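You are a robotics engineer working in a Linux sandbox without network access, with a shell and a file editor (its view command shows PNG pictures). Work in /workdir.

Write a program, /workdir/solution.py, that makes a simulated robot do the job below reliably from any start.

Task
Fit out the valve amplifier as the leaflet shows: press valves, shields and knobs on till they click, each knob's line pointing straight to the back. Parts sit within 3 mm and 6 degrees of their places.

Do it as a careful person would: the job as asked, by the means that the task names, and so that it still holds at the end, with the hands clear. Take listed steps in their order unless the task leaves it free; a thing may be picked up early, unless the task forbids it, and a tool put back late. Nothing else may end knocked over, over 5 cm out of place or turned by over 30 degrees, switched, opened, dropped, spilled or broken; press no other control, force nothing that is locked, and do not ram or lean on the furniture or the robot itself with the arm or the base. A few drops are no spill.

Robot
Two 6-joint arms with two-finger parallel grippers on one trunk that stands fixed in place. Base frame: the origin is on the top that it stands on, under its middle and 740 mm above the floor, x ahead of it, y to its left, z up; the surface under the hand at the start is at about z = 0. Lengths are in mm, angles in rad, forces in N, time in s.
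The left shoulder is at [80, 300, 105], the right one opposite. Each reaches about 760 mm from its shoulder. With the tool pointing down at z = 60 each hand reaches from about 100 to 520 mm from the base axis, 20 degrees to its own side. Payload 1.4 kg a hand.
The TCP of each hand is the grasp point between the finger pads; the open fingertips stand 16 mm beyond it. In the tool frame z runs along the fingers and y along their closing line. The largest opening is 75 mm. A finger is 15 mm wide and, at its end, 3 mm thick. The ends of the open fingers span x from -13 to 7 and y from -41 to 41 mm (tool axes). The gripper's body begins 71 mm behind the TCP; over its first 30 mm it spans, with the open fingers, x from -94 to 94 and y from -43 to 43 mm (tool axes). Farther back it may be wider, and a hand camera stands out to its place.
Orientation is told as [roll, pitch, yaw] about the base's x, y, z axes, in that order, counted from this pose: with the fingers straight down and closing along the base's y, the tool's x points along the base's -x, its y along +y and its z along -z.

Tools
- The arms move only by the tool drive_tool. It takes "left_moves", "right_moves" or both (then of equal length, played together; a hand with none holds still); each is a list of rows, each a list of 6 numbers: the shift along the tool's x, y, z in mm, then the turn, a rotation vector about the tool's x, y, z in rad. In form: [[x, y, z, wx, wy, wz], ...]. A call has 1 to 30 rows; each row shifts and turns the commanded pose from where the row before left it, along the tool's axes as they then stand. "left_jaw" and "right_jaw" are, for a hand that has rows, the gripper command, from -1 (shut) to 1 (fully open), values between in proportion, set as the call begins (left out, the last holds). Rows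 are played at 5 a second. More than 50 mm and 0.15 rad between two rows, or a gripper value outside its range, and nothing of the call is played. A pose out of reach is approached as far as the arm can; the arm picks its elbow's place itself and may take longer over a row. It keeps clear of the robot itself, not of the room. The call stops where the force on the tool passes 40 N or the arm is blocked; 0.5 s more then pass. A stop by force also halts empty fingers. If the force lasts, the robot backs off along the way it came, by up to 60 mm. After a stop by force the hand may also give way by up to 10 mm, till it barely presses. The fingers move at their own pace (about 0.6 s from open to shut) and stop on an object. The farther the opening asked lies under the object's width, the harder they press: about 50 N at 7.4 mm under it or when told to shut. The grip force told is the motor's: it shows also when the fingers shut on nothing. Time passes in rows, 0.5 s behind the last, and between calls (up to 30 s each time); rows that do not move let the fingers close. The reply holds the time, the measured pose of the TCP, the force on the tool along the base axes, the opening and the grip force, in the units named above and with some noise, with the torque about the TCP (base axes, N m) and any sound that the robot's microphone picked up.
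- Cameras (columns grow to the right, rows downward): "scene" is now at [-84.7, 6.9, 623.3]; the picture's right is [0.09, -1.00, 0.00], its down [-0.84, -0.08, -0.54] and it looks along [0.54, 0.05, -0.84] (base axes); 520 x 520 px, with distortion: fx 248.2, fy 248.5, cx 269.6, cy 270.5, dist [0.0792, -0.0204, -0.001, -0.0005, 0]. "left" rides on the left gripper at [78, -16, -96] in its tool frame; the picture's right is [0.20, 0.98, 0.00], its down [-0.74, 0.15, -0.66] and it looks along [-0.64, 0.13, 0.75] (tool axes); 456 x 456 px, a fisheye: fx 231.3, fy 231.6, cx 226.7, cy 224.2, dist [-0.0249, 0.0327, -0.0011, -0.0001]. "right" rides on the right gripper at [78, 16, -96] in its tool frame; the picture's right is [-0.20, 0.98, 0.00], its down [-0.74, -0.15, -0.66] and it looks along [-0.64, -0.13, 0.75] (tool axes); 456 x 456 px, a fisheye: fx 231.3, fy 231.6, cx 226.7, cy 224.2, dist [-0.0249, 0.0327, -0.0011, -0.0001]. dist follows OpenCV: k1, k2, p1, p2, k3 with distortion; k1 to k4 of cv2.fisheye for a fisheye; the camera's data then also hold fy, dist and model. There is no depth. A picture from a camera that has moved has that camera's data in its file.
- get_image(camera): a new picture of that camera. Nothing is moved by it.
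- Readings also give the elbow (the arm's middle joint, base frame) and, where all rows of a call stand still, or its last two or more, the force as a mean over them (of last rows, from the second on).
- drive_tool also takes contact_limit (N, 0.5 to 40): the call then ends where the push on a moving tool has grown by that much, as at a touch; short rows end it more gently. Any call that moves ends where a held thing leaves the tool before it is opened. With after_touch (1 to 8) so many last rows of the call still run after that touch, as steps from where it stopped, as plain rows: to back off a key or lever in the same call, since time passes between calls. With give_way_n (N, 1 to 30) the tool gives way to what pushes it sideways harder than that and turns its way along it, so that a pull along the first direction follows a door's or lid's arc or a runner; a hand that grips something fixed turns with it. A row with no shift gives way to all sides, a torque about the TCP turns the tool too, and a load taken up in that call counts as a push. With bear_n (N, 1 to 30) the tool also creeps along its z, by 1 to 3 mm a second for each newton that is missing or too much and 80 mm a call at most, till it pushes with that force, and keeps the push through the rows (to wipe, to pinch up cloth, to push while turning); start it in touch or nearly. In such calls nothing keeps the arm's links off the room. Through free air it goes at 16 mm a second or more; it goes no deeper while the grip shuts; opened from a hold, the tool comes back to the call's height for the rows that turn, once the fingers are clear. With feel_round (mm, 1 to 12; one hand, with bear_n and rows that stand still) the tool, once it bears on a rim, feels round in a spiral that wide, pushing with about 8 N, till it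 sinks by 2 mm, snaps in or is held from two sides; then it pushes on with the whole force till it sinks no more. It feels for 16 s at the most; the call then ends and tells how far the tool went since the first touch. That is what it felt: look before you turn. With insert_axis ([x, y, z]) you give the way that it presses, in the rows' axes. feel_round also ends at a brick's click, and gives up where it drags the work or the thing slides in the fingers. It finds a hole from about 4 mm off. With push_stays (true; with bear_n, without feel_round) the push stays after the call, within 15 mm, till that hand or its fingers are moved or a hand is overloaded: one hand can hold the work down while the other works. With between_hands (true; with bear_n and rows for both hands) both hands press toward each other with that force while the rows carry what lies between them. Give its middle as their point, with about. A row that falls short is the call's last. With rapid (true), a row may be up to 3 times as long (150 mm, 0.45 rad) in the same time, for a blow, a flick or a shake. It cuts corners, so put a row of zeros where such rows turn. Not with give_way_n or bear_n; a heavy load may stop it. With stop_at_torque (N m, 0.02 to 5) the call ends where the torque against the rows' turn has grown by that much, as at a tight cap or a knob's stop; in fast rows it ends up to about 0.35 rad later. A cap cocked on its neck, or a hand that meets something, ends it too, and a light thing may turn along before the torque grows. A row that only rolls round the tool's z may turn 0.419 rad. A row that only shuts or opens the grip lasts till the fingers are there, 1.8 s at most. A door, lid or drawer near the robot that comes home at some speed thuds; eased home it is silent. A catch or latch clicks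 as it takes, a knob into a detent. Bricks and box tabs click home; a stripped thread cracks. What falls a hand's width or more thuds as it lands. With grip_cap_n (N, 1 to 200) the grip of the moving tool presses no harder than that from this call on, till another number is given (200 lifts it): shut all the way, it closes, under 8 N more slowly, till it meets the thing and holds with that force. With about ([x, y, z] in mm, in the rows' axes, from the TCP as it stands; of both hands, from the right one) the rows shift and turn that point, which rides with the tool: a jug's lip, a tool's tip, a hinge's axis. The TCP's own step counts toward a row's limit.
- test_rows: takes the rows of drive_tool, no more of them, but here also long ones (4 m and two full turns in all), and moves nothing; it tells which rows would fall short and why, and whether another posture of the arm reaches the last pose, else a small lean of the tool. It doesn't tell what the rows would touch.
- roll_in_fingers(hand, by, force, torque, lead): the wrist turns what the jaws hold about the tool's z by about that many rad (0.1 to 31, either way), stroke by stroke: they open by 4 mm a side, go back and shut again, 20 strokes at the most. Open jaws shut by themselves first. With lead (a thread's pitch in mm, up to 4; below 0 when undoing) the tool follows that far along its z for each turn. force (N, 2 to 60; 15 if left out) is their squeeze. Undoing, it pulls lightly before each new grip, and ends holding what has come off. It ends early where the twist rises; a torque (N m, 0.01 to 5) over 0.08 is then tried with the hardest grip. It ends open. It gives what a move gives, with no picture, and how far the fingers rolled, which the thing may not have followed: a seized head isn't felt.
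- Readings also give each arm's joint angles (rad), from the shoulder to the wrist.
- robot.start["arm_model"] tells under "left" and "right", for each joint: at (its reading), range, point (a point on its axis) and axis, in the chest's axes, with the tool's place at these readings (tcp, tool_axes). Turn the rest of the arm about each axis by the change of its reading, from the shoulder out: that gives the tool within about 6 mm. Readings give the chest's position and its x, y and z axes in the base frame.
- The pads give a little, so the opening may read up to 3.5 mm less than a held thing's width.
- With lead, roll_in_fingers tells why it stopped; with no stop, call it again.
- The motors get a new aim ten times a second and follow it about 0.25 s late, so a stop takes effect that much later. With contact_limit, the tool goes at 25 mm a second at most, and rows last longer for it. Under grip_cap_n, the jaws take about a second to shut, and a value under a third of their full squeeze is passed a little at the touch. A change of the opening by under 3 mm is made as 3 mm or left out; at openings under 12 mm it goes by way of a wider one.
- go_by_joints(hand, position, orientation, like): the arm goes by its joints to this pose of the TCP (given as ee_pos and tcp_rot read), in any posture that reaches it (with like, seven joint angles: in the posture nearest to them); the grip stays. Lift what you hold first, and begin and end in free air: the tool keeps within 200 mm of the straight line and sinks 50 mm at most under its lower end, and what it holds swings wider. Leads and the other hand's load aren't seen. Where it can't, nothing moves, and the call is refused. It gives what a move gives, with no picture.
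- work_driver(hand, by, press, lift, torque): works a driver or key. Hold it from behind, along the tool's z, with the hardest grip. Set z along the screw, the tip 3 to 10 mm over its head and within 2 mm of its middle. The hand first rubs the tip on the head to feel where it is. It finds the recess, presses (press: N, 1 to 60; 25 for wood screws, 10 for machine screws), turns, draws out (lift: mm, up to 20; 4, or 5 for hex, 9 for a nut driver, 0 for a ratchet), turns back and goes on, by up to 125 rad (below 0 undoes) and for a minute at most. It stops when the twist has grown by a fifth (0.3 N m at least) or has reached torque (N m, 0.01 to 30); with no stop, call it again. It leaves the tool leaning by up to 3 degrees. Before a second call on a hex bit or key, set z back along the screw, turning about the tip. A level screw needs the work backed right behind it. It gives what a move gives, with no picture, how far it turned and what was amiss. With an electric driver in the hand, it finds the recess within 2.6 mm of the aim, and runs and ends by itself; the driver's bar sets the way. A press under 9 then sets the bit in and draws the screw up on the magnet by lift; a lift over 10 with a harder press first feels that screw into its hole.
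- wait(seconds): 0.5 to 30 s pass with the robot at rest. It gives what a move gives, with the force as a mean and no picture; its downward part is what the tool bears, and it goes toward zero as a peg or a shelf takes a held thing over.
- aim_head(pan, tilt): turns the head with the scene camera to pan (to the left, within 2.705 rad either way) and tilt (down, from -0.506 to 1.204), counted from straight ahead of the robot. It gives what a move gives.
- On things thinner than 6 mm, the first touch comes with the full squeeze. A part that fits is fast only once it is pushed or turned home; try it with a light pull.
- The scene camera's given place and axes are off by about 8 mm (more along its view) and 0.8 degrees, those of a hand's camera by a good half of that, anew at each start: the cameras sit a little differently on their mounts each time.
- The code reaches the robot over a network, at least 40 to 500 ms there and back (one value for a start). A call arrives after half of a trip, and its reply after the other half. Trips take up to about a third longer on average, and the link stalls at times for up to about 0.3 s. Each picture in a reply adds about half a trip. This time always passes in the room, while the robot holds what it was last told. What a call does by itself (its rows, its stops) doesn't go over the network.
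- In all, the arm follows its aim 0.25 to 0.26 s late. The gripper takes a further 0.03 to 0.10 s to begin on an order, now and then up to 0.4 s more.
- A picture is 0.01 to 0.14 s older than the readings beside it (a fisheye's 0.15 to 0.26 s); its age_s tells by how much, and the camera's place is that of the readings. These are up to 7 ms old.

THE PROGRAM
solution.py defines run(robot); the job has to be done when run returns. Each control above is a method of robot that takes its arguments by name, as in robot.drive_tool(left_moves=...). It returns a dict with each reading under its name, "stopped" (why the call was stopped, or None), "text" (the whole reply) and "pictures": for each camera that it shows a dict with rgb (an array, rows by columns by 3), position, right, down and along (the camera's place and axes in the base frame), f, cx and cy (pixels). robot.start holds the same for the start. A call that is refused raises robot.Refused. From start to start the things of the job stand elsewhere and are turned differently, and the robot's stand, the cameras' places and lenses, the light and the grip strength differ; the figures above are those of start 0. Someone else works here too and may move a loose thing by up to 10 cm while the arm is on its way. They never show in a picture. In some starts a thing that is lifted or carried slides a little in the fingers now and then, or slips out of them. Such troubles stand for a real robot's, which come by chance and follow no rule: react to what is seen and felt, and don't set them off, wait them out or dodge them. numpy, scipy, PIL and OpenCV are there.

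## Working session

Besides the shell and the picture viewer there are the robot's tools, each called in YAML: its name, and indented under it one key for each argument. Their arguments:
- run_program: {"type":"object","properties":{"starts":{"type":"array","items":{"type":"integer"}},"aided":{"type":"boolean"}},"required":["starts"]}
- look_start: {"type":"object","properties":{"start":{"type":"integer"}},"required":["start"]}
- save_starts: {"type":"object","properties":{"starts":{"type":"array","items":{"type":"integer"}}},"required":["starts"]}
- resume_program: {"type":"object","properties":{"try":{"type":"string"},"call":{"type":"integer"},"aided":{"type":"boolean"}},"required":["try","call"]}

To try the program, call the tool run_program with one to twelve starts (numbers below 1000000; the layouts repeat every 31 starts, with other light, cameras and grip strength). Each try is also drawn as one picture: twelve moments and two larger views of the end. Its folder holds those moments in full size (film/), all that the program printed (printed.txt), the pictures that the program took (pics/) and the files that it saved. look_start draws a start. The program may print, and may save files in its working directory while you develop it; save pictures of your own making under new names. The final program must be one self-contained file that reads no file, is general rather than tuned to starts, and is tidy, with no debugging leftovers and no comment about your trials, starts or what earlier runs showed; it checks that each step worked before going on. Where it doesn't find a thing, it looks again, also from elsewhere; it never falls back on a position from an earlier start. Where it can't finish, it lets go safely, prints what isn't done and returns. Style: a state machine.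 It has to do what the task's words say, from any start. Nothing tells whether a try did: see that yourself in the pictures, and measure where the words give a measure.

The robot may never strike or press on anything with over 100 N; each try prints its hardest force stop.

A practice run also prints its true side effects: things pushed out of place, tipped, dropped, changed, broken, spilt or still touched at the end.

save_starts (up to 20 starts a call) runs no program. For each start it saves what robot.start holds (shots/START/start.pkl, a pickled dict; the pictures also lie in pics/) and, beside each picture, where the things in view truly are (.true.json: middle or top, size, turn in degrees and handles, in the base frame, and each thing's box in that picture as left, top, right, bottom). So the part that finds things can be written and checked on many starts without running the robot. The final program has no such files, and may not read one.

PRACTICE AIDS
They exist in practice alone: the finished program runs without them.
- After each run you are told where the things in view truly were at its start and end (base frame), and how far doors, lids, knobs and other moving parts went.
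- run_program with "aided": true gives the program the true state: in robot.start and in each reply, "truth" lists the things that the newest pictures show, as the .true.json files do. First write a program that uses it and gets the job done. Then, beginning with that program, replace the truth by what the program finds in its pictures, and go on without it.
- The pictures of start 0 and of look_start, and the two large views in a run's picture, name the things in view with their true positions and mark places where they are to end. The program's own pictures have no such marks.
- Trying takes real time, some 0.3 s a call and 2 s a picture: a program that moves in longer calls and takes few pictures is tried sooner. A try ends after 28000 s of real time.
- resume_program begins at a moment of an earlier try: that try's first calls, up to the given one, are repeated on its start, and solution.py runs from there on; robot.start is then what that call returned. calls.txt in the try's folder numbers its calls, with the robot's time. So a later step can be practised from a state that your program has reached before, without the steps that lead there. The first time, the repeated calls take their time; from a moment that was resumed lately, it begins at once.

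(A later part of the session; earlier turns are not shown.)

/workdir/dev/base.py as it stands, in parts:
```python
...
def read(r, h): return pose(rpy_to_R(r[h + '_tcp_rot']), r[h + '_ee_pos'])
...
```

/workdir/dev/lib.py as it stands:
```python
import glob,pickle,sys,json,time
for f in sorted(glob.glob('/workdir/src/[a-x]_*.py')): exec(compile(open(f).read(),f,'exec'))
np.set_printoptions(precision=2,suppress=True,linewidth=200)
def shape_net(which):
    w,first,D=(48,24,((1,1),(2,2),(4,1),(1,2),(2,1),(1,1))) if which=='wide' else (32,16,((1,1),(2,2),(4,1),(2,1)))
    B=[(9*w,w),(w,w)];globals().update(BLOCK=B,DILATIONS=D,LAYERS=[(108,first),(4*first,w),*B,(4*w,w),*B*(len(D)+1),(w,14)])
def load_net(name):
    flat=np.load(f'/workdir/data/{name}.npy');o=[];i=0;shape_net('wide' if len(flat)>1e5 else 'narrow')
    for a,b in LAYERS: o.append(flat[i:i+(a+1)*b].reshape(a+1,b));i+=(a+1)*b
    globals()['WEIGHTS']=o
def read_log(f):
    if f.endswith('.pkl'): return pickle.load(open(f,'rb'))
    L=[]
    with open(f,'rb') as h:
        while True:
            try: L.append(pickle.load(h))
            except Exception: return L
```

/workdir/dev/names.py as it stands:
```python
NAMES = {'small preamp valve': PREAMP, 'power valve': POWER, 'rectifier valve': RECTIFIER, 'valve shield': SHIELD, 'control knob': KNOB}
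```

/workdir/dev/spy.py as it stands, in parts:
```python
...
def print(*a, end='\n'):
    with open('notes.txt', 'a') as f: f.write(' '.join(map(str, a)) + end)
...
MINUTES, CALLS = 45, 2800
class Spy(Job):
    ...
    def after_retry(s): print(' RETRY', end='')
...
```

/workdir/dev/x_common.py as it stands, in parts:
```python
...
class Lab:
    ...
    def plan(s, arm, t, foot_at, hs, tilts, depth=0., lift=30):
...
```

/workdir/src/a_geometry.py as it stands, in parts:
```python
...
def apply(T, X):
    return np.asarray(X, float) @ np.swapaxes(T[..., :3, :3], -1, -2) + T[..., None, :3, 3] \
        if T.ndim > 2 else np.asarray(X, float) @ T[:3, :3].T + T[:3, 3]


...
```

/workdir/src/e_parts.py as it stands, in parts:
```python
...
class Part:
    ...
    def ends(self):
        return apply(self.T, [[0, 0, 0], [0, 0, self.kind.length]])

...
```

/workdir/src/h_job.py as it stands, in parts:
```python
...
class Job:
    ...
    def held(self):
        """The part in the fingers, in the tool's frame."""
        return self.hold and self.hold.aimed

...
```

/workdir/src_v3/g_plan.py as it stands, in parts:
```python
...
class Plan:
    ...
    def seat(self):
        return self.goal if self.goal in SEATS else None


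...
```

```bash
cd /workdir; sed -n 290,545p src/h_job.py
```

```text
        parts = [part for part in table.loose if part.kind is not self.seats[0].kind and any(map(part.blocks, self.seats))] or \
            [part for part in table.loose if part.kind is self.seats[0].kind]
        if table.lacking(*KINDS) and self.searches < (1 if parts else 4):
            return self.search
        if all(part.tries >= MOST_TRIES for part in parts):
            return None
        self.part = min(parts, key=lambda part: part.tries - 3 * any(map(part.blocks, self.seats)) + 0.5 * part.tilt)
        self.part.tries += 1
        return self.inspect

    def inspect(self):
        """A close look at the chosen part from several sides, till it is clear how it lies; and at its neighbours."""
        part, table, views = self.part, self.table, []
        steepness = 0.75 if part.kind is KNOB and part.tilt < 45 * DEG else 0.4
        for count in (2 if part.tilt < 5 * DEG else 3, 2, 2):
            views += self.views_of(part.centre, count, part, steepness=steepness, earlier=views)
            seen, support, lead = table.any_way_up(part, views)
            seen, worth = with_line(seen, views) if part.kind is KNOB else (seen, 1)
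            if lead > (1.0 if seen.tilt < 1 * DEG else 1.6) and (worth > 0.5 or seen.tilt > 45 * DEG) or \
                    support.sum() < 0.15 and len(table.plain_views(part, views)) > 1:
                break
        if np.sort(support)[:-1].sum() < 0.35:
            table.mistaken.append(part)
            self.lose(part)
            return self.choose
        part.T = (seen if part.kind is KNOB else Part(part.kind, np.eye(4)).placed(seen.centre, seen.axis).spun(self.rng.random())).T
        gone = [other for other in table.loose if 12 < norm(other.centre - part.centre) < 140 and not self.look_after(other, views)]
        for other in gone * (part.tries < 3):
            self.lose(other)
        return self.choose if gone and part.tries < 3 else self.make_plan

    def make_plan(self):
        """Straight to a seat, or over a resting place: always so for a part that is only in the way, or whose line is hidden."""
        part, table, kind, planners = self.part, self.table, self.part.kind, []
        free = [seat for seat in SEATS if seat.kind is kind and seat not in table.fitted]
        seats = [seat for seat in free if part.stands_at(seat)] or \
            [seat for seat in free if not any(other.blocks(seat) for other in table.loose if other is not part)] or free
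        aside = kind is not self.seats[0].kind or kind is KNOB and part.tilt > 45 * DEG
        obstacles = {arm: table.solids(part) + self.other(arm).solids(self.other(arm).rest, 75) for arm in self.arms}
        stages = [(kind.across, 13, 40), (kind.across, 7, 80), (kind.tight, 8, 80), (kind.by_ends, 13, 80)]
        for grip, play, count in filter(all, stages):
            planners.append(Planner(table, obstacles, part, grip, grip.width + play, self.rng))
            plans = [] if aside else [planners[-1].direct(seats, part)]
            if aside or plans[0].cost > (99 if part.stands_at(seats[0]) else 16 + 8 * part.tries):
                plans.append(planners[-1].by_way_of_rest(planners[0], seats, count))
            self.plan = min((plan for plan in plans if plan and plan.cost < np.inf), key=lambda plan: plan.cost, default=None)
            if self.plan:
                return self.pick
        raise Setback(f'no grasp reaches the {kind.name}')

    def pick(self):
        plan, arm, part = self.plan, self.plan.arm, self.plan.part
        self.park(self.other(arm))
        self.go(arm, arm.readings_for(backed(part.T @ plan.grasp)), opening=plan.opening)
        self.check_place()
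        arm.settle(backed(part.T @ plan.grasp), 4)
        self.reaching = True
        arm.follow(arm.line(part.T @ plan.grasp), pace=12)
        self.check_place()
        arm.settle(part.T @ plan.grasp, 2.5)
        arm.aim(np.zeros(3), (part.T @ plan.grasp)[:3, 3], within=1.0, tries=3)
        arm.grip(0, plan.grip.force)
        if not self.holds():
            raise Setback(f'the fingers closed to {arm.opening:.0f} mm on the {part.kind.name}')
        self.hold, self.misses, self.mishaps = Hold(part.changed(inv(arm.T))), 0, 0
        self.table.loose.remove(part)
        if plan.seat and part.stands_at(plan.seat) and part.kind is not KNOB and part.tries < 4:
            self.post_watcher()
            on_rim = self.measure_held(True).ends[0, 2] > plan.seat.ends[0, 2] + part.kind.sunk - 1
            return self.align if part.kind is SHIELD and on_rim else self.press
        return self.lift

    def lift(self):
        arm, part = self.plan.arm, self.measure_held()
        self.park(self.other(arm))
        self.watcher, self.posts = None, []
        clear = [seat.ends[0, 2] + part.kind.lift + 6 for seat in SEATS if part.stands_at(seat)]
        arm.follow(arm.line(moved(arm.T, (max(clear[0] - part.ends[0, 2], 2) if clear else 26) * EZ)), pace=8)
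        self.measure_held()
        return self.carry

    def carry(self):
        plan, arm = self.plan, self.plan.arm
        planner = Planner(self.table, {arm: self.obstacles(arm)}, plan.part, plan.grip, plan.opening, self.rng)
        goals = chain([plan.goal] * (self.mishaps < 3), islice(planner.resting_places(arm), 200), [plan.part])
        self.plan = plan = planner.onward(plan, inv(self.held.T), goals) or plan
        self.go(arm, arm.readings_for(moved(self.goal_tool(), (plan.part.kind.lift + 12 if plan.seat else 24) * EZ)))
        if not plan.seat:
            return self.put_down
        self.misses = 0
        self.post_watcher()
        return self.line_up

    def line_up(self):
        """Brings the part straight above its seat; a shield must be well centred before it goes down over its valve."""
        arm, seat, kind = self.plan.arm, self.plan.seat, self.held.kind
        for attempt in range(6):
            self.measure_held(True)
            above = moved(self.goal_tool(), kind.lift * EZ)
            twist, offset = self.twist_to(above), apply(arm.T, self.held.ends[0]) - seat.ends[0] - kind.lift * EZ
            if twist < 2.5 * DEG and norm(offset[:2]) < 2 + 0.2 * attempt:
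                return self.align
            arm.follow(arm.line(above), pace=6)
            if kind is not SHIELD:
                return self.align
            arm.aim(self.held.ends[0], seat.ends[0] + kind.lift * EZ, within=0.8, tries=3)
        raise Setback(f'the {kind.name} does not come to rest above its seat')

    def align(self):
        """Brings the foot to where the shoulder alone lowers it into the mouth of the seat."""
        arm, kind = self.plan.arm, self.held.kind
        shift = kind.entry * EZ + SEARCH[self.misses]
        mouth = self.plan.seat.ends[0] + shift
        for attempt in range(8):
            foot = self.held.ends[0]
            hover, height = arm.raised(moved(self.goal_tool(), shift), foot, 7), (apply(arm.T, foot) - mouth)[2]
            if attempt > 2 and height > 18:
                raise Setback(f'the {kind.name} is held up above its seat')
            if self.twist_to(hover) > (1.5 + 0.25 * attempt) * DEG or not 3 < height < 12:
                arm.follow(arm.line(hover), pace=6)
            elif attempt and norm(arm.wrist_step(foot, mouth)[1]) < (1.5 if kind is SHIELD else 0.45) + 0.07 * attempt:
                break
            arm.aim(foot, mouth, tries=4 if kind is SHIELD else 10)
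            self.measure_held(True)
        if norm(arm.wrist_step(self.held.ends[0], mouth)[1]) > 3:
            raise Setback(f'the {kind.name} does not come to the mouth of its seat')
        return self.feel if kind is SHIELD else self.press

    def feel(self):
        """Rubs a shield to and fro on the rim of its socket, each time along another line, till it drops past it."""
        arm, foot, home = self.plan.arm, self.held.ends[0], self.plan.seat.ends[0]
        arm.sink(foot, home[2] + 2)
        self.ear.clicked, rim = False, apply(arm.T, foot)[2] - home[2]
        if rim > SHIELD.entry + 6:
            raise Setback('the shield is held up above its seat')
        rest, leads, heading = arm.q + arm.lead_to_move(np.eye(6)[1]), arm.leads(arm.q, home), self.rng.uniform(0, 2 * np.pi)
        for stroke in range(14):
            if self.ear.clicked or apply(arm.T, foot)[2] - home[2] < max(rim - 3.5, 3.3):
                break
            force = turn(2, heading + stroke * (np.pi + 0.5)) @ [4.5 + 0.12 * stroke, 0, -4]
            arm.step_to(rest + force @ leads, 8)
        return self.release if self.ear.clicked else self.press

    def press(self):
        """Tries lightly whether the part has found its way in, then pushes harder and harder till it clicks."""
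        arm, seat, kind, foot = self.plan.arm, self.plan.seat, self.held.kind, self.held.ends[0]
        level, goal, self.ear.clicked = seat.ends[0, 2], self.goal_tool(), False
        limit = min(arm.push_limit(arm.readings_for(goal), seat.ends[0]), HARDEST_PUSH, kind.snap + 8)
        trial = min(kind.trial, limit)
        arm.sink(foot, min(level + kind.entry - (6 if kind is KNOB else 3), apply(arm.T, foot)[2] - 1))
        arm.push_till_click(goal, foot, (trial / 2, trial) if trial else ())
        if not self.ear.clicked:
            inside = self.measure_held(True, True).ends[0, 2] < level + kind.sunk
            if not inside and not self.ear.clicked and not self.misses % 2:
                return self.retry
            if inside and kind is KNOB:
                goal = self.goal_tool()
                arm.follow(arm.line(moved(goal, 2 * EZ)), pace=5)
        arm.push_till_click(goal, foot, np.linspace(trial, limit, int((limit - trial) / 4) + 2)[1:])
        weak = kind.least - 1 < limit < kind.snap > kind.least
        stands = not self.ear.clicked and weak and (kind is SHIELD or self.measure_held(True, True).ends[0, 2] < level + kind.sunk - 2)
        return self.release if self.ear.clicked else self.leave if stands else self.retry

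    def retry(self):
        """Lifts the part for a try a little to the side; one that stays down at its seat is fast already."""
        arm, seat, kind = self.plan.arm, self.plan.seat, self.held.kind
        self.misses += 1
        arm.relax()
        if self.ear.clicked:
            return self.release
        arm.sink(self.held.ends[0], seat.ends[0, 2] + kind.entry + 7)
        if self.misses % 4 == 2 or kind is SHIELD:
            self.post_watcher()
        if self.measure_held(True, True).ends[0, 2] < seat.ends[0, 2] + 2:
            return self.release
        if self.misses == (5 if kind is SHIELD else len(SEARCH)):
            raise Setback(f'the {kind.name} does not find its way in')
        return self.align

    def release(self):
        arm, seat = self.plan.arm, self.plan.seat
        self.table.fitted.append(seat)
        self.hold, self.reviewed = None, False
        arm.relax()
        self.let_go()
        self.verify(seat, [arm.look()] + ([self.watcher.look()] if self.watcher else []))
        self.mind_valve(seat)
        return self.choose

    def leave(self):
        """This grasp can't press the part home; it stays standing in its seat, to be taken again from above."""
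        self.table.loose.append(Part(self.held.kind, moved(self.plan.seat.T, 5 * EZ), self.plan.part.tries // 2))
        self.hold = None
        self.plan.arm.relax()
        self.let_go()
        self.mind_valve(self.plan.seat)
        return self.choose

    def put_down(self):
        arm = self.plan.arm
        self.measure_held()
        self.twist_to(self.goal_tool())
        arm.settle(moved(self.goal_tool(), 20 * EZ), 6)
        arm.follow(arm.line(moved(self.goal_tool(), -1.5 * EZ)), pace=6)
        self.table.loose.append(Part(self.held.kind, arm.T @ self.held.T, self.plan.part.tries))
        self.let_go()
        return self.choose

    def review(self):
        """Looks at all that is fitted and not hidden under a shield."""
        views = [view for y in (70, -70) for view in self.views_of(np.array([-40, y, DECK + 20]), 2, None, (150, 210), 0.75)]
        self.reviewed, self.ear.popped = True, False
        for seat in list(self.table.fitted):
            if not any(other.kind is SHIELD and other is not seat and other.blocks(seat) for other in self.table.fitted + self.table.loose):
                self.verify(seat, views)
        return self.choose

    def recover(self):
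        """After a setback the hand comes clear, with the part if it still holds it."""
        if not self.table:
            return None
        if self.hold:
            self.mishaps += 1
            with suppress(Setback):
                self.plan.arm.relax()
            if self.holds() and self.mishaps < 6:
                self.hold.loosen(5, 2)
                return self.leave if self.over_valve() else self.lift
            self.last_seen[self.held.kind], self.searches = apply(self.plan.arm.T, self.held.centre), 0
            if self.holds():
                self.lay_down()
        if self.reaching:
            self.reaching = False
            self.let_go()
        if any(len(arm.cal.samples) < 12 for arm in self.arms):
            return self.calibrate
        return self.choose if len(self.table.boards) == 2 else self.survey

    def finish(self):
        with suppress(Setback, self.robot.Refused):
            if self.hold:
                self.lay_down()
        for arm in self.arms * 2:
            with suppress(Setback, self.robot.Refused):
                self.park(arm)
        undone = [seat.kind.name for seat in SEATS if not self.table or seat not in self.table.fitted]
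        print('Not fitted: ' + ', '.join(undone) if undone else 'All valves, shields and knobs are fitted.')


def run(robot):
    Job(robot).run()
```

```bash
cd /workdir; cat build.py; cat dev/t_plan.py; cat dev/spy.py; cat src/f_sight.py
```

```text
import glob,sys
parts=[open(f).read() for f in sorted(glob.glob('/workdir/src/[a-x]_*.py'))]
for f in sys.argv[1:]: parts.append(open(f).read())
open('/workdir/solution.py','w').write(''.join(parts))
compile(''.join(parts),'solution.py','exec')
import os;os.environ['OPENBLAS_NUM_THREADS']='1'
exec(open('dev/lib.py').read()); exec(open('dev/truth.py').read())
class R:
    def __init__(s,st): s.start=st
st=pickle.load(open(f'shots/0/start.pkl','rb'));LAY=pickle.load(open('data/layouts.tab','rb'))
def setup(i):
    amp,parts=LAY[i%31];j=Job(R(st));j.table=Table(pose(p=amp));j.arms=[Arm(j.robot,j.ear,h,pose(p=amp)) for h in SIDE];j.rng=np.random.default_rng(i)
    for a in j.arms: a.q=a.rest
    j.table.boards={s:pose(p=[0,295*s,0]) for s in(-1,1)};j.searches=9;j.reviewed=True
    j.table.loose=[rough_part(dict(name=n,centre=c,tilt=t,yaw=y),0,1 if i//31%2 else -1) for n,c,t,y in parts]
    return j
phi=lambda g:int(round(np.arctan2(-g[2,0],-g[2,2])/DEG))
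if __name__=='__main__':
  for i in map(int,sys.argv[1:]):
    j=setup(i);out=f'{i}:';T0=time.time()
    for k in KINDS:
        for s in [s for s in SEATS if s.kind is k][:j.table.lacking(k)]: j.table.fitted.append(s)
    for n in range(30):
        t0=time.time()
        if j.choose()!=j.inspect: break
        try: j.make_plan()
        except Setback: 
            out+=f' [{j.part.kind.name[:3]} {j.part.centre.round()} NONE]'
            if j.part.tries>2: break
            continue
        p=j.plan;k=p.part.kind;j.table.loose.remove(p.part);lim=p.seat and p.arm.push_limit(p.arm.readings_for(p.goal_tool),p.seat.ends[0]);weak=p.seat and lim<k.snap-3
        if p.cost>14 or weak or not p.seat or p.part.tilt>.1: out+=f" {k.name[:3]}{'L'*int(p.part.tilt>.1)}({p.arm.name[0]}{p.cost:.0f}@{phi(p.grasp)}"+(f' weak{lim:.0f}' if weak else '' if p.seat else f' rest{p.goal.tilt/DEG:.0f}')+(' ENDS' if p.grip is k.by_ends else ' narrow' if p.opening<p.grip.width+10 else '')+')'
        if weak: j.table.loose.append(Part(k,moved(p.seat.T,5*EZ),p.part.tries//2))
        elif p.seat: j.table.fitted.append(p.seat)
        else:
            q=Part(k,p.goal.T) if k is not KNOB or p.goal.tilt>1 else p.goal.placed(p.goal.centre*[1,1,0]+(9+j.table.ground(p.goal.centre))*EZ,EZ)
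            j.table.loose.append(Part(k,q.T if k is KNOB else Part(k,np.eye(4)).placed(q.centre,q.axis).T,p.part.tries))
    print(out,len(j.table.fitted),f'legs {n} {time.time()-T0:.0f}s',flush=True)


import pickle, time, traceback
np.set_printoptions(precision=1, suppress=True, linewidth=200)
_print = print
def print(*a, end='\n'):
    with open('notes.txt', 'a') as f: f.write(' '.join(map(str, a)) + end)
class Enough(Exception): pass
MINUTES, CALLS = 45, 2800
class Spy(Job):
    def __init__(s, robot):
        super().__init__(robot); s.file = open('log.pkl', 'wb'); s.tag = ''; s.last = {}; s.now = 0; s.f = 0; s.calls = 0; s.t0 = time.time(); s.n = 0; s.truths = []
        s.rng = np.random.default_rng(int(abs(robot.start['pictures']['scene']['position'][0]) * 1000))
        get, drive, look, push = robot.get_image, robot.drive_tool, Arm.look, Arm.push
        def get_image(camera):
            s.calls += 1; s.last = get(camera=camera)
            if 'heard' in s.last['text']: print(' EYE', [l for l in s.last['text'].split('\n') if 'heard' in l], end='')
            return s.last
        sink = Arm.sink
        def sink_(a, p, h):
            down = h < apply(a.T, p)[2]; before = apply(a.T, p); sink(a, p, h)
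            if s.tag == 'feel' and down: x = apply(a.T, p) - s.plan.seat.ends[0]; print(f' f({x[0]:.1f},{x[1]:.1f},{x[2]:.1f})', end='')
        Arm.sink = sink_
        def drive_tool(**k):
            s.calls += 1
            if s.calls > CALLS or time.time() - s.t0 > 60 * MINUTES: raise Enough
            r = drive(**k); s.now = r['time_s']; heard = [l[7:] for l in r['text'].split('\n') if l.startswith('heard') and l[7:] != 'snap']
            if r['stopped'] or 'out of reach' in r['text']:
                a = s.arms['right_moves' in k]
                print(f'\n  !! {s.tag} t={s.now} #{s.n}', a.name, 'q', np.round(a.joints_in(r), 2).tolist(), 'F', r[a.name + '_ft_force'], 'f', round(s.f), '|', ' / '.join(l for l in r['text'].split('\n') if not l.startswith(('left_', 'right_', 'chest', 'head', 'time', 'stops so')) and 'joints allow' not in l)[:200].replace('the commanded pose is now the measured one', ''))
            elif heard: print(f' HEARD({heard[0]} {s.tag} #{s.n})', end='')
            return r
        def look_(a, pushing=False):
            v = look(a, pushing); s.log(v, pushing); return v
        def push_(a, T, p, f):
            s.f = f; push(a, T, p, f)
            if s.ear.clicked: print(f' SNAP {f:.0f}', end='')
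        robot.get_image, robot.drive_tool, Arm.look, Arm.push = get_image, drive_tool, look_, push_
        for name in 'start calibrate survey search choose inspect make_plan pick lift carry line_up align feel press retry release leave put_down review recover'.split():
            def state(name=name, f=getattr(s, name)):
                s.tag = name; r = f(); getattr(s, 'after_' + name, lambda: 0)(); return r
            state.__name__ = name; setattr(s, name, state)
    def after_start(s):
        w = s.arms[0].root @ inv(s.arms[0].cal.base); s.amp = np.round((w[:3, 3] - [35, 0, 0]) / 50) * 50 + [35, 0, 0]
    def log(s, v, pushing):
        v.truth = [t for t in s.last.get('truth', []) if t['name'] in NAMES]; s.n += 1
        s.truths = v.truth + s.truths[:600]; o = s.other(v.arm)
        pic = dict(s.last['pictures'][v.arm.name]); rgb = pic.pop('rgb')
        jpg = cv2.imencode('.jpg', np.asarray(rgb), [cv2.IMWRITE_JPEG_QUALITY, 95, cv2.IMWRITE_JPEG_SAMPLING_FACTOR, cv2.IMWRITE_JPEG_SAMPLING_FACTOR_444])[1].tobytes()
        pickle.dump(dict(pic=pic, jpg=jpg, T=v.T, tool=v.tool, cam=v.arm.name, tag=s.tag, truth=s.last.get('truth', []), patches=v.patches, amp=s.amp, q=v.arm.q, pushing=pushing, time=s.now, opening=v.arm.opening, spread=getattr(v, 'spread', None),
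            others=np.concatenate([np.column_stack([c.points, c.radii * f]) for c, f in zip(o.solids(margin=0), (.8, .8, .8, .8, 1))]).astype('f'), loose=[(KINDS.index(p.kind), p.T) for p in s.table.loose],
            held=(s.held.kind.name, s.held.T, s.plan.arm.name, s.plan.arm.T) if s.held else None), s.file); s.file.flush()
    def error(s, p, n=40):
        L = [t for t in s.truths[:n] if NAMES[t['name']] is p.kind]
        if not L: return np.zeros(3), '?'
        D = [norm(t['centre'] - s.amp - p.centre) for t in L]; t = L[next(i for i, d in enumerate(D) if d < min(D) + 12)]; d = p.centre - t['centre'] + s.amp
        return d, f"[{d[0]:.1f} {d[1]:.1f} {d[2]:.1f}] t{p.tilt / DEG:.0f}/{t['tilt']}" + (f" y{wrap(np.arctan2(p.T[1, 0], p.T[0, 0]) - (t['yaw'] + 90) * DEG) / DEG:.0f}" if p.kind is KNOB else '')
    def after_survey(s):
        print(f'\nSURVEY t={s.now:.0f} found', len(s.table.loose), 'lacking', [s.table.lacking(k) for k in KINDS], [(p.kind.name, p.centre.round(), s.error(p, 600)[1]) for p in s.table.loose if norm(s.error(p, 600)[0]) > 4], end='')
    def after_search(s): print(f'\nSEARCH t={s.now:.0f} #{s.n} lacking', [s.table.lacking(k) for k in KINDS], end='')
    def after_inspect(s): print(f'\n#{s.n} t{s.now:.0f}', s.part.kind.name[:6], s.part.centre.round().astype(int).tolist(), s.error(s.part)[1], end='')
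    def after_make_plan(s):
        p = s.plan; g = p.grasp; print(f' {p.arm.name[0]}{p.cost:.0f}@{np.arctan2(-g[2, 0], -g[2, 2]) / DEG:.0f}', 'seat' if p.seat else f'rest{p.goal.tilt / DEG:.0f}', end='')
    def after_carry(s): print('' if s.watcher else ' NOWATCH' if s.plan.seat else ' toRest', end='')
    def measure_held(s, *a, **k):
        old = s.held; s.seen = s.measure(*a, **k); d = norm(old.ends - s.held.ends).max()
        if d > 4: print(f' (shift {d:.0f} {s.tag})', end='')
        return s.seen
    def measure(s, *a, **k): return super().measure_held(*a, **k)
    def after_align(s): print(' | al', s.error(s.seen)[1], end='')
    def after_retry(s): print(' RETRY', end='')
    def after_leave(s): print(' LEFT', end='')
    def after_put_down(s): s.plan.arm.look(); print(' PUT', s.error(s.table.loose[-1])[1], end='')
    def after_release(s): print(' =>', s.error(s.plan.seat, 14)[1], end='')
    def after_review(s): print(f'\nREVIEW t={s.now:.0f}', [s.error(p, 60)[1] for p in s.table.fitted if p.kind is KNOB or norm(s.error(p, 60)[0]) > 1.8])
def run(robot):
    s = Spy(robot)
    try: s.run()
    except Enough: print('\nENOUGH fitted', len(s.table.fitted))
    except Exception: print(traceback.format_exc()); _print('CRASH')
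    print(f'calls {s.calls} pictures {s.n} minutes {(time.time() - s.t0) / 60:.0f} cpu {time.process_time():.0f}')


# ---------------------------------------------------------------- seeing parts
# A small convolutional network looks at cuts of a picture, scaled to PIXEL mm. It answers to parts that stand about
# upright in the cut: each cell of 4 by 4 pixels tells which kind of part it lies on, where that part's foot and top
# are, and how unsure it is of these four numbers.

PIXEL = 0.8
DILATIONS = ((1, 1), (2, 2), (4, 1), (1, 2), (2, 1), (1, 1))
BLOCK = [(432, 48), (48, 48)]
LAYERS = [(108, 24), (96, 48), *BLOCK, (192, 48), *BLOCK * 7, (48, 14)]


def neighbours(x, step=(1, 1)):
    (height, width, _), (down, across) = x.shape, step
    x = np.pad(x, ((down, down), (across, across), (0, 0)))
    return np.concatenate([x[i * down:, j * across:][:height, :width] for i in range(3) for j in range(3)], -1)


def halved(x):
    return np.concatenate([x[i::2, j::2] for i in (0, 1) for j in (0, 1)], -1)


def network(x, weights):
    layers = iter(weights)

    def dense(x):
        matrix = next(layers)
        return (x.reshape(-1, x.shape[-1]) @ matrix[1:] + matrix[0]).reshape(*x.shape[:2], -1)

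    def residual(x, step=(1, 1)):
        return x + dense(np.maximum(dense(neighbours(x, step)), 0))

    fine = residual(dense(halved(np.maximum(dense(neighbours(halved(x))), 0))))
    coarse = dense(halved(np.maximum(fine, 0)))
    for step in DILATIONS:
        coarse = residual(coarse, step)
    return dense(np.maximum(residual(fine + coarse.repeat(2, 0).repeat(2, 1)), 0))


def cell_grid(shape, step, pad=0):
    rows, columns = ((np.arange(-pad, size // step + pad) + 0.5) * step - size / 2 for size in shape)
    return PIXEL * np.stack(np.meshgrid(columns, rows), -1)


Find = namedtuple('Find', 'share kind view rays')


class Cut:
    """What the network makes of a view round a target. Places in a cut are in mm, on a plane through the target."""

    def __init__(self, view, target, up, shape, mirrors=(1,)):
        along = unit(target - view.eye)
        right = unit(np.cross(along, up))
        self.view, self.target, self.axes = view, target, np.column_stack([right, np.cross(along, right), along])
        pixels = view.project(self.points(cell_grid(shape, 8, 1))).astype(np.float32)
        pixels = cv2.resize(pixels, None, fx=8, fy=8)[8:-8, 8:-8]
        image = np.log(cv2.remap(view.rgb, pixels, None, cv2.INTER_LINEAR) + np.float32(10)) - view.level
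        y = np.concatenate([network(image[:, ::m], WEIGHTS)[:, ::m] * np.where(np.isin(range(14), (6, 8)), m, 1)
                            for m in mirrors]).reshape(-1, 14)
        odds = np.exp(y[:, :6] - y[:, :6].max(1, keepdims=True))
        odds = (odds / odds.sum(1, keepdims=True))[:, 1:]
        kept, cells = odds.sum(1) > 0.1, np.tile(cell_grid(shape, 4).reshape(-1, 1, 2), (len(mirrors), 1, 1))
        self.odds = odds[kept] / len(mirrors)
        self.votes = cells[kept] + 8 * PIXEL * y[kept, 6:10].reshape(-1, 2, 2)
        self.variances = np.square(PIXEL * np.exp(y[kept, 10:].clip(-2, 4))).reshape(-1, 2, 2)

    def points(self, places):
        return self.target + places @ self.axes[:, :2].T

    def places(self, points):
        seen = (points - self.view.eye) @ self.axes
        return seen[..., :2] / seen[..., 2:] * norm(self.target - self.view.eye)

    def gather(self, kind, ends):
        """Where the cells that vote for about these ends put them, the variances, and how much of the part shows."""
        for reach in (11, 6, 3):
            miss = (np.square(self.votes - ends) / (reach ** 2 + 4 * self.variances)).sum((1, 2))
            share = self.odds[:, KINDS.index(kind)] * np.exp(-miss / 2)
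            weights = share[:, None, None] / self.variances
            total = weights.sum(0) + 1e-4
            ends = ends + (weights * (self.votes - ends)).sum(0) / total
        radius = 0.85 * kind.radius
        area = radius * (np.pi * radius + 2 * norm(ends[1] - ends[0]) * max(1 - 1.2 * kind.radius / kind.length, 0.5))
        return ends, 12 / total + np.square([0.35, 0.7]), min(share.sum() * (4 * PIXEL) ** 2 / area, 1.0)

    def finds(self):
        """All that looks like a part."""
        for kind, odds in zip(KINDS, self.odds.T):
            votes, sureness = self.votes[odds > 0.4], 1 / self.variances[odds > 0.4].sum((1, 2))
            while len(votes) > 10:
                first = votes[sureness.argmax()]
                ends, _, share = self.gather(kind, first)
                if share > 0.3:
                    yield Find(share, kind, self.view, unit(self.points(ends) - self.view.eye))
                others = np.minimum(*(norm((votes - e).mean(1)) for e in (first, ends))) > kind.radius
                votes, sureness = votes[others], sureness[others]


class Sighting:
    """Where a view shows the ends of a part that is expected about there."""

    def __init__(self, view, part):
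        self.cut = Cut(view, part.centre, part.axis, (144, 80), (1, -1))
        self.ends, variances, self.share = self.cut.gather(part.kind, self.cut.places(part.ends))
        covariance = np.diag(variances.ravel() / min(2 * self.share + 1e-3, 1) ** 2) + view.doubt ** 2 * np.tile(np.eye(2), (2, 2))
        self.whiten = np.linalg.inv(np.linalg.cholesky(covariance))

    def misfit(self, ends):
        return self.whiten @ (self.cut.places(ends) - self.ends).ravel()


def shows(view, point, farthest=380):
    return 50 < norm(point - view.eye) < farthest and view.inside(view.project(point), 8)


def best_fit(misfit, x):
    return least_squares(lambda x: np.concatenate([x, *misfit(x)]), x, loss='soft_l1', f_scale=2, ftol=1e-3).x


def refined(part, views, spread, rounds=3):
    """The part as the views show it, free to turn and shift by about spread; and each view's support."""
    frame, x, spread = pose(p=part.centre), np.zeros(6), np.multiply(spread, [DEG] * 3 + [1] * 3)
    local, views, support = part.changed(inv(frame)), [view for view in views if shows(view, part.centre)], np.zeros(0)
    for _ in range(rounds if views else 0):
        sightings, before = [Sighting(view, part) for view in views], part

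        def misfit(x):
            ends = apply(nudged(frame, x * spread), local.ends)
            return [sighting.misfit(ends) for sighting in sightings]

        x = best_fit(misfit, x)
        part = local.changed(nudged(frame, x * spread))
        support = np.array([sighting.share for sighting in sightings]) / (1 + (norm(np.array(misfit(x))) / 6) ** 2)
        if norm(part.ends - before.ends).max() < 1:
            break
    return part, support


def line_angle(view, knob):
    """How far a knob's line is turned from the knob's x, and how much this reading is worth."""
    grey = view.rgb.mean(2, dtype=np.float32)

    def strips(angle, centre, along, across):
        axes = knob.T[:3, :3] @ turn(2, angle)[..., None, None, :, :]
        points = centre + axes[..., 0] * along[:, None, None] + axes[..., 1] * across[:, None]
        return sample(grey, view.project(points), cv2.INTER_CUBIC).clip(0) + 6

    angles, across = np.arange(-180, 180, 5) * DEG, np.arange(-3.5, 3.6, 0.5)
    seen = np.log(strips(angles, knob.ends[1], np.arange(2.5, 8.6, 0.75), across))
    darkness = (np.minimum(seen[..., :-8], seen[..., 8:]) - (seen[..., 3:-5] + 2 * seen[..., 4:-4] + seen[..., 5:-3]) / 4).mean(1)
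    k, j = np.unravel_index(darkness.argmax(), darkness.shape)
    angle, centre = angles[k], knob.ends[1] + knob.spun(angles[k]).T[:3, 1] * across[j + 4]
    along, across = np.arange(0, 11, 0.25), np.linspace(-2.3, 2.3, 21)
    for _ in range(5):
        seen = strips(angle, centre, along, across)
        flanks = seen[:, [0, -1]]
        ink = (1 - seen / np.linspace(*flanks.T, len(across)).T) * np.exp(-np.square(across / 0.9) / 2)
        usual = max(np.median(ink[10:35].sum(1)), 0.1)
        clean = (ink.sum(1) > 0.6 * usual) & (np.abs(np.log(flanks / np.median(flanks[10:35], 0))).max(1) < 0.3)
        weights = np.sqrt(np.convolve(np.convolve(clean, np.ones(5), 'same') > 4, np.ones(3), 'same') + 1e-6)
        slope, shift = np.polyfit(along, (1.5 * ink @ across / usual).clip(-1, 1), 1, w=weights)
        centre, angle = centre + knob.spun(angle).T[:3, 1] * shift, angle + slope
    facing = unit(view.eye - knob.ends[1]) @ knob.axis
    return wrap(angle), facing ** 4 * (facing > 0.35 and darkness.max() > 0.25 and clean.sum() > 14)


def with_line(knob, views):
    """A knob with its x along the line that most of the views show, and how much their readings are worth."""
    angles, worth = np.array([(0.0, 1e-3)] + [line_angle(view, knob) for view in views if shows(view, knob.centre, 260)]).T
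    apart = wrap(angles - angles[:, None])
    weights = worth * (np.abs(apart) < 6 * DEG)
    k = weights.sum(1).argmax()
    return knob.spun(angles[k] + np.average(apart[k], weights=weights[k])), weights[k].sum()


class Hold:
    """How a part sits in the fingers, in the tool's frame: a guess, improved by all that was seen since it last slid.

    The watcher's views also tell how far the hand is from where it is taken to be; aimed is the part with that added."""

    def __init__(self, part):
        self.part = self.aimed = part
        self.loosen(2, 1.3)

    def loosen(self, angle, shift):
        """Takes the present estimate as the guess, good to so many degrees and mm."""
        part, askew = self.part, self.part.kind.length / 40 * DEG
        self.guess = part.placed(part.centre * [1, 0, 1], unit(part.axis * [1, abs(part.axis[1]) > 4 * DEG, 1]))
        self.spread, self.own, self.outside = np.array([askew, angle * DEG, askew, shift, 0.7, shift]), [], {}

    def see(self, own, outside=None, post=0):
        """Takes in a view of the hand's own camera, and one from a post of the watcher; a view end on alone tells nothing."""
        doubt, outside, own = own.doubt, outside and outside.within(own.tool), own.within(own.tool)
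        own.doubt = 0.3
        if not outside and self.part.end_on_from(own.eye):
            return
        for attempt in range(3):
            before, latest = self.part, Sighting(own, self.part)
            if not attempt and latest.share < 0.4 and self.finds_turned(own, latest.share):
                continue
            if self.own and latest.share > 0.3 and norm(self.own[-1].misfit(latest.cut.points(latest.ends))) > 4.5:
                self.loosen(6, 2.5)
            if outside and shows(outside, self.part.centre):
                self.outside[post] = Sighting(outside, self.aimed)
            self.fit(self.own[-2:] + [latest], doubt)
            if norm(self.part.ends - before.ends).max() < 1:
                break
        self.own.append(latest)
        if self.part.kind is KNOB:
            angle, worth = line_angle(own, self.part)
            angle *= (worth > 0) * (1 if abs(angle) > 10 * DEG else 0.3 * np.sqrt(worth))
            self.guess, self.part, self.aimed = (part.spun(angle) for part in (self.guess, self.part, self.aimed))

    def finds_turned(self, own, share):
        """Tries the part turned in the fingers, and end for end."""
        ways = [self.part.changed(pose(turn(1, angle * DEG))) for angle in (-50, -25, 25, 50)] + [self.part.flipped()]
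        shares = [Sighting(own, way).share for way in ways]
        if max(shares) > share + 0.3:
            self.part = self.aimed = ways[np.argmax(shares)]
            self.loosen(12, 4)
        return max(shares) > share + 0.3

    def fit(self, own, doubt):
        def misfit(x):
            ends = apply(nudged(np.eye(4), x[:6] * self.spread), self.guess.ends)
            return [sighting.misfit(ends) / np.sqrt(len(own)) for sighting in own] + \
                [sighting.misfit(ends + doubt * x[6:]) for sighting in self.outside.values()]

        x = best_fit(misfit, np.zeros(9))
        self.part = self.guess.changed(nudged(np.eye(4), x[:6] * self.spread))
        self.aimed = self.part.changed(pose(p=doubt * x[6:]))
```

```bash
cd /workdir; python3 build.py && timeout 550 python3 dev/t_plan.py 26 10 17 23 57 41 48 54 0 2 3; tail -2 data/net3.log
```

```text
26: preL(l23@52) shiL(r22@68 weak19) shiL(r16@60 rest0) shiL(r24@68 weak17) 13 legs 16 20s
10: powL(l10@38) preL(l27@-120 rest90 narrow) preL(l15@60) shiL(r15@-45 rest0) shiL(r24@-52 rest0) 13 legs 16 34s
17: preL(l14@60) preL(l29@75 rest90) preL(l15@60) shiL(r17@52) shiL(r22@60 weak13) 13 legs 15 22s
23: preL(r26@112 rest90) preL(r14@52) shiL(r16@-45 rest0) shiL(r32@-112 rest90) shiL(r29@90 rest90) shiL(r25@68 weak15) shiL(r23@60 weak13) 13 legs 19 32s
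57: preL(l42@-128 rest90) preL(l29@90 rest90) preL(l23@52) shiL(r30@-98 rest90) shiL(r22@-52 rest0) shiL(r17@-52 rest0) shiL(r23@52 weak21) 13 legs 19 40s
41: powL(l22@60 weak19) preL(l16@60 narrow) shiL(r30@90 rest90 narrow) shiL(r34@98 rest90) shiL(r24@60 weak19) shiL(l27@68) 13 legs 17 27s
48: preL(l14@60) preL(l24@-105 rest90) preL(l15@60) shiL(r28@-98 rest90 narrow) shiL(r32@112 rest90) shiL(r27@68 weak19) shiL(r22@60 weak13) 13 legs 18 33s
54: preL(r25@-68 rest90) preL(r16@60) shiL(r28@68 weak21) shiL(r23@68 weak15) shiL(r16@-38 rest0) 13 legs 17 26s
0: shiL(r22@112 rest90) shiL(r23@68 weak18) shiL(r18@52) shiL(r23@52 weak21) knoL(r89@-120 rest98) knoL(r15@82 rest40) 13 legs 18 27s
2: preL(r33@-52 rest90) preL(r18@52) shiL(r28@68 weak19) shiL(r30@-180 rest90 ENDS) shiL(r15@-45 rest0) shiL(r26@60 weak20) 13 legs 18 31s
3: preL(l20@-90 rest90) preL(l15@60) shiL(l35@-90 rest90) shiL(r24@-75 rest90) shiL(r20@68 rest0) shiL(r20@52) shiL(l24@60 weak19) 13 legs 18 36s
6000 804s ce 0.388 err 1.92 pooled [1.4  2.24 1.54 2.26]
8000 1188s ce 0.379 err 1.90 pooled [1.39 2.21 1.54 2.24]
```

```bash
cd /workdir; python3 - <<'E'
s=open('dev/spy.py').read()
s=s.replace("    def after_retry(s)","    def after_feel(s): x = apply(s.plan.arm.T, s.held.ends[0]) - s.plan.seat.ends[0]; print(f' rub{s.calls - s.c0 - 2}:{x[2]:.1f}', end='')\n    def after_retry(s)")
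s=s.replace("s.tag = name; r = f();","s.tag = name; s.c0 = s.calls; r = f();")
s=s.replace("MINUTES, CALLS = 45, 2800","MINUTES, CALLS = 55, 2800")
open('dev/spy.py','w').write(s)
E
python3 build.py dev/names.py dev/spy.py
```

```text
(no output)
```

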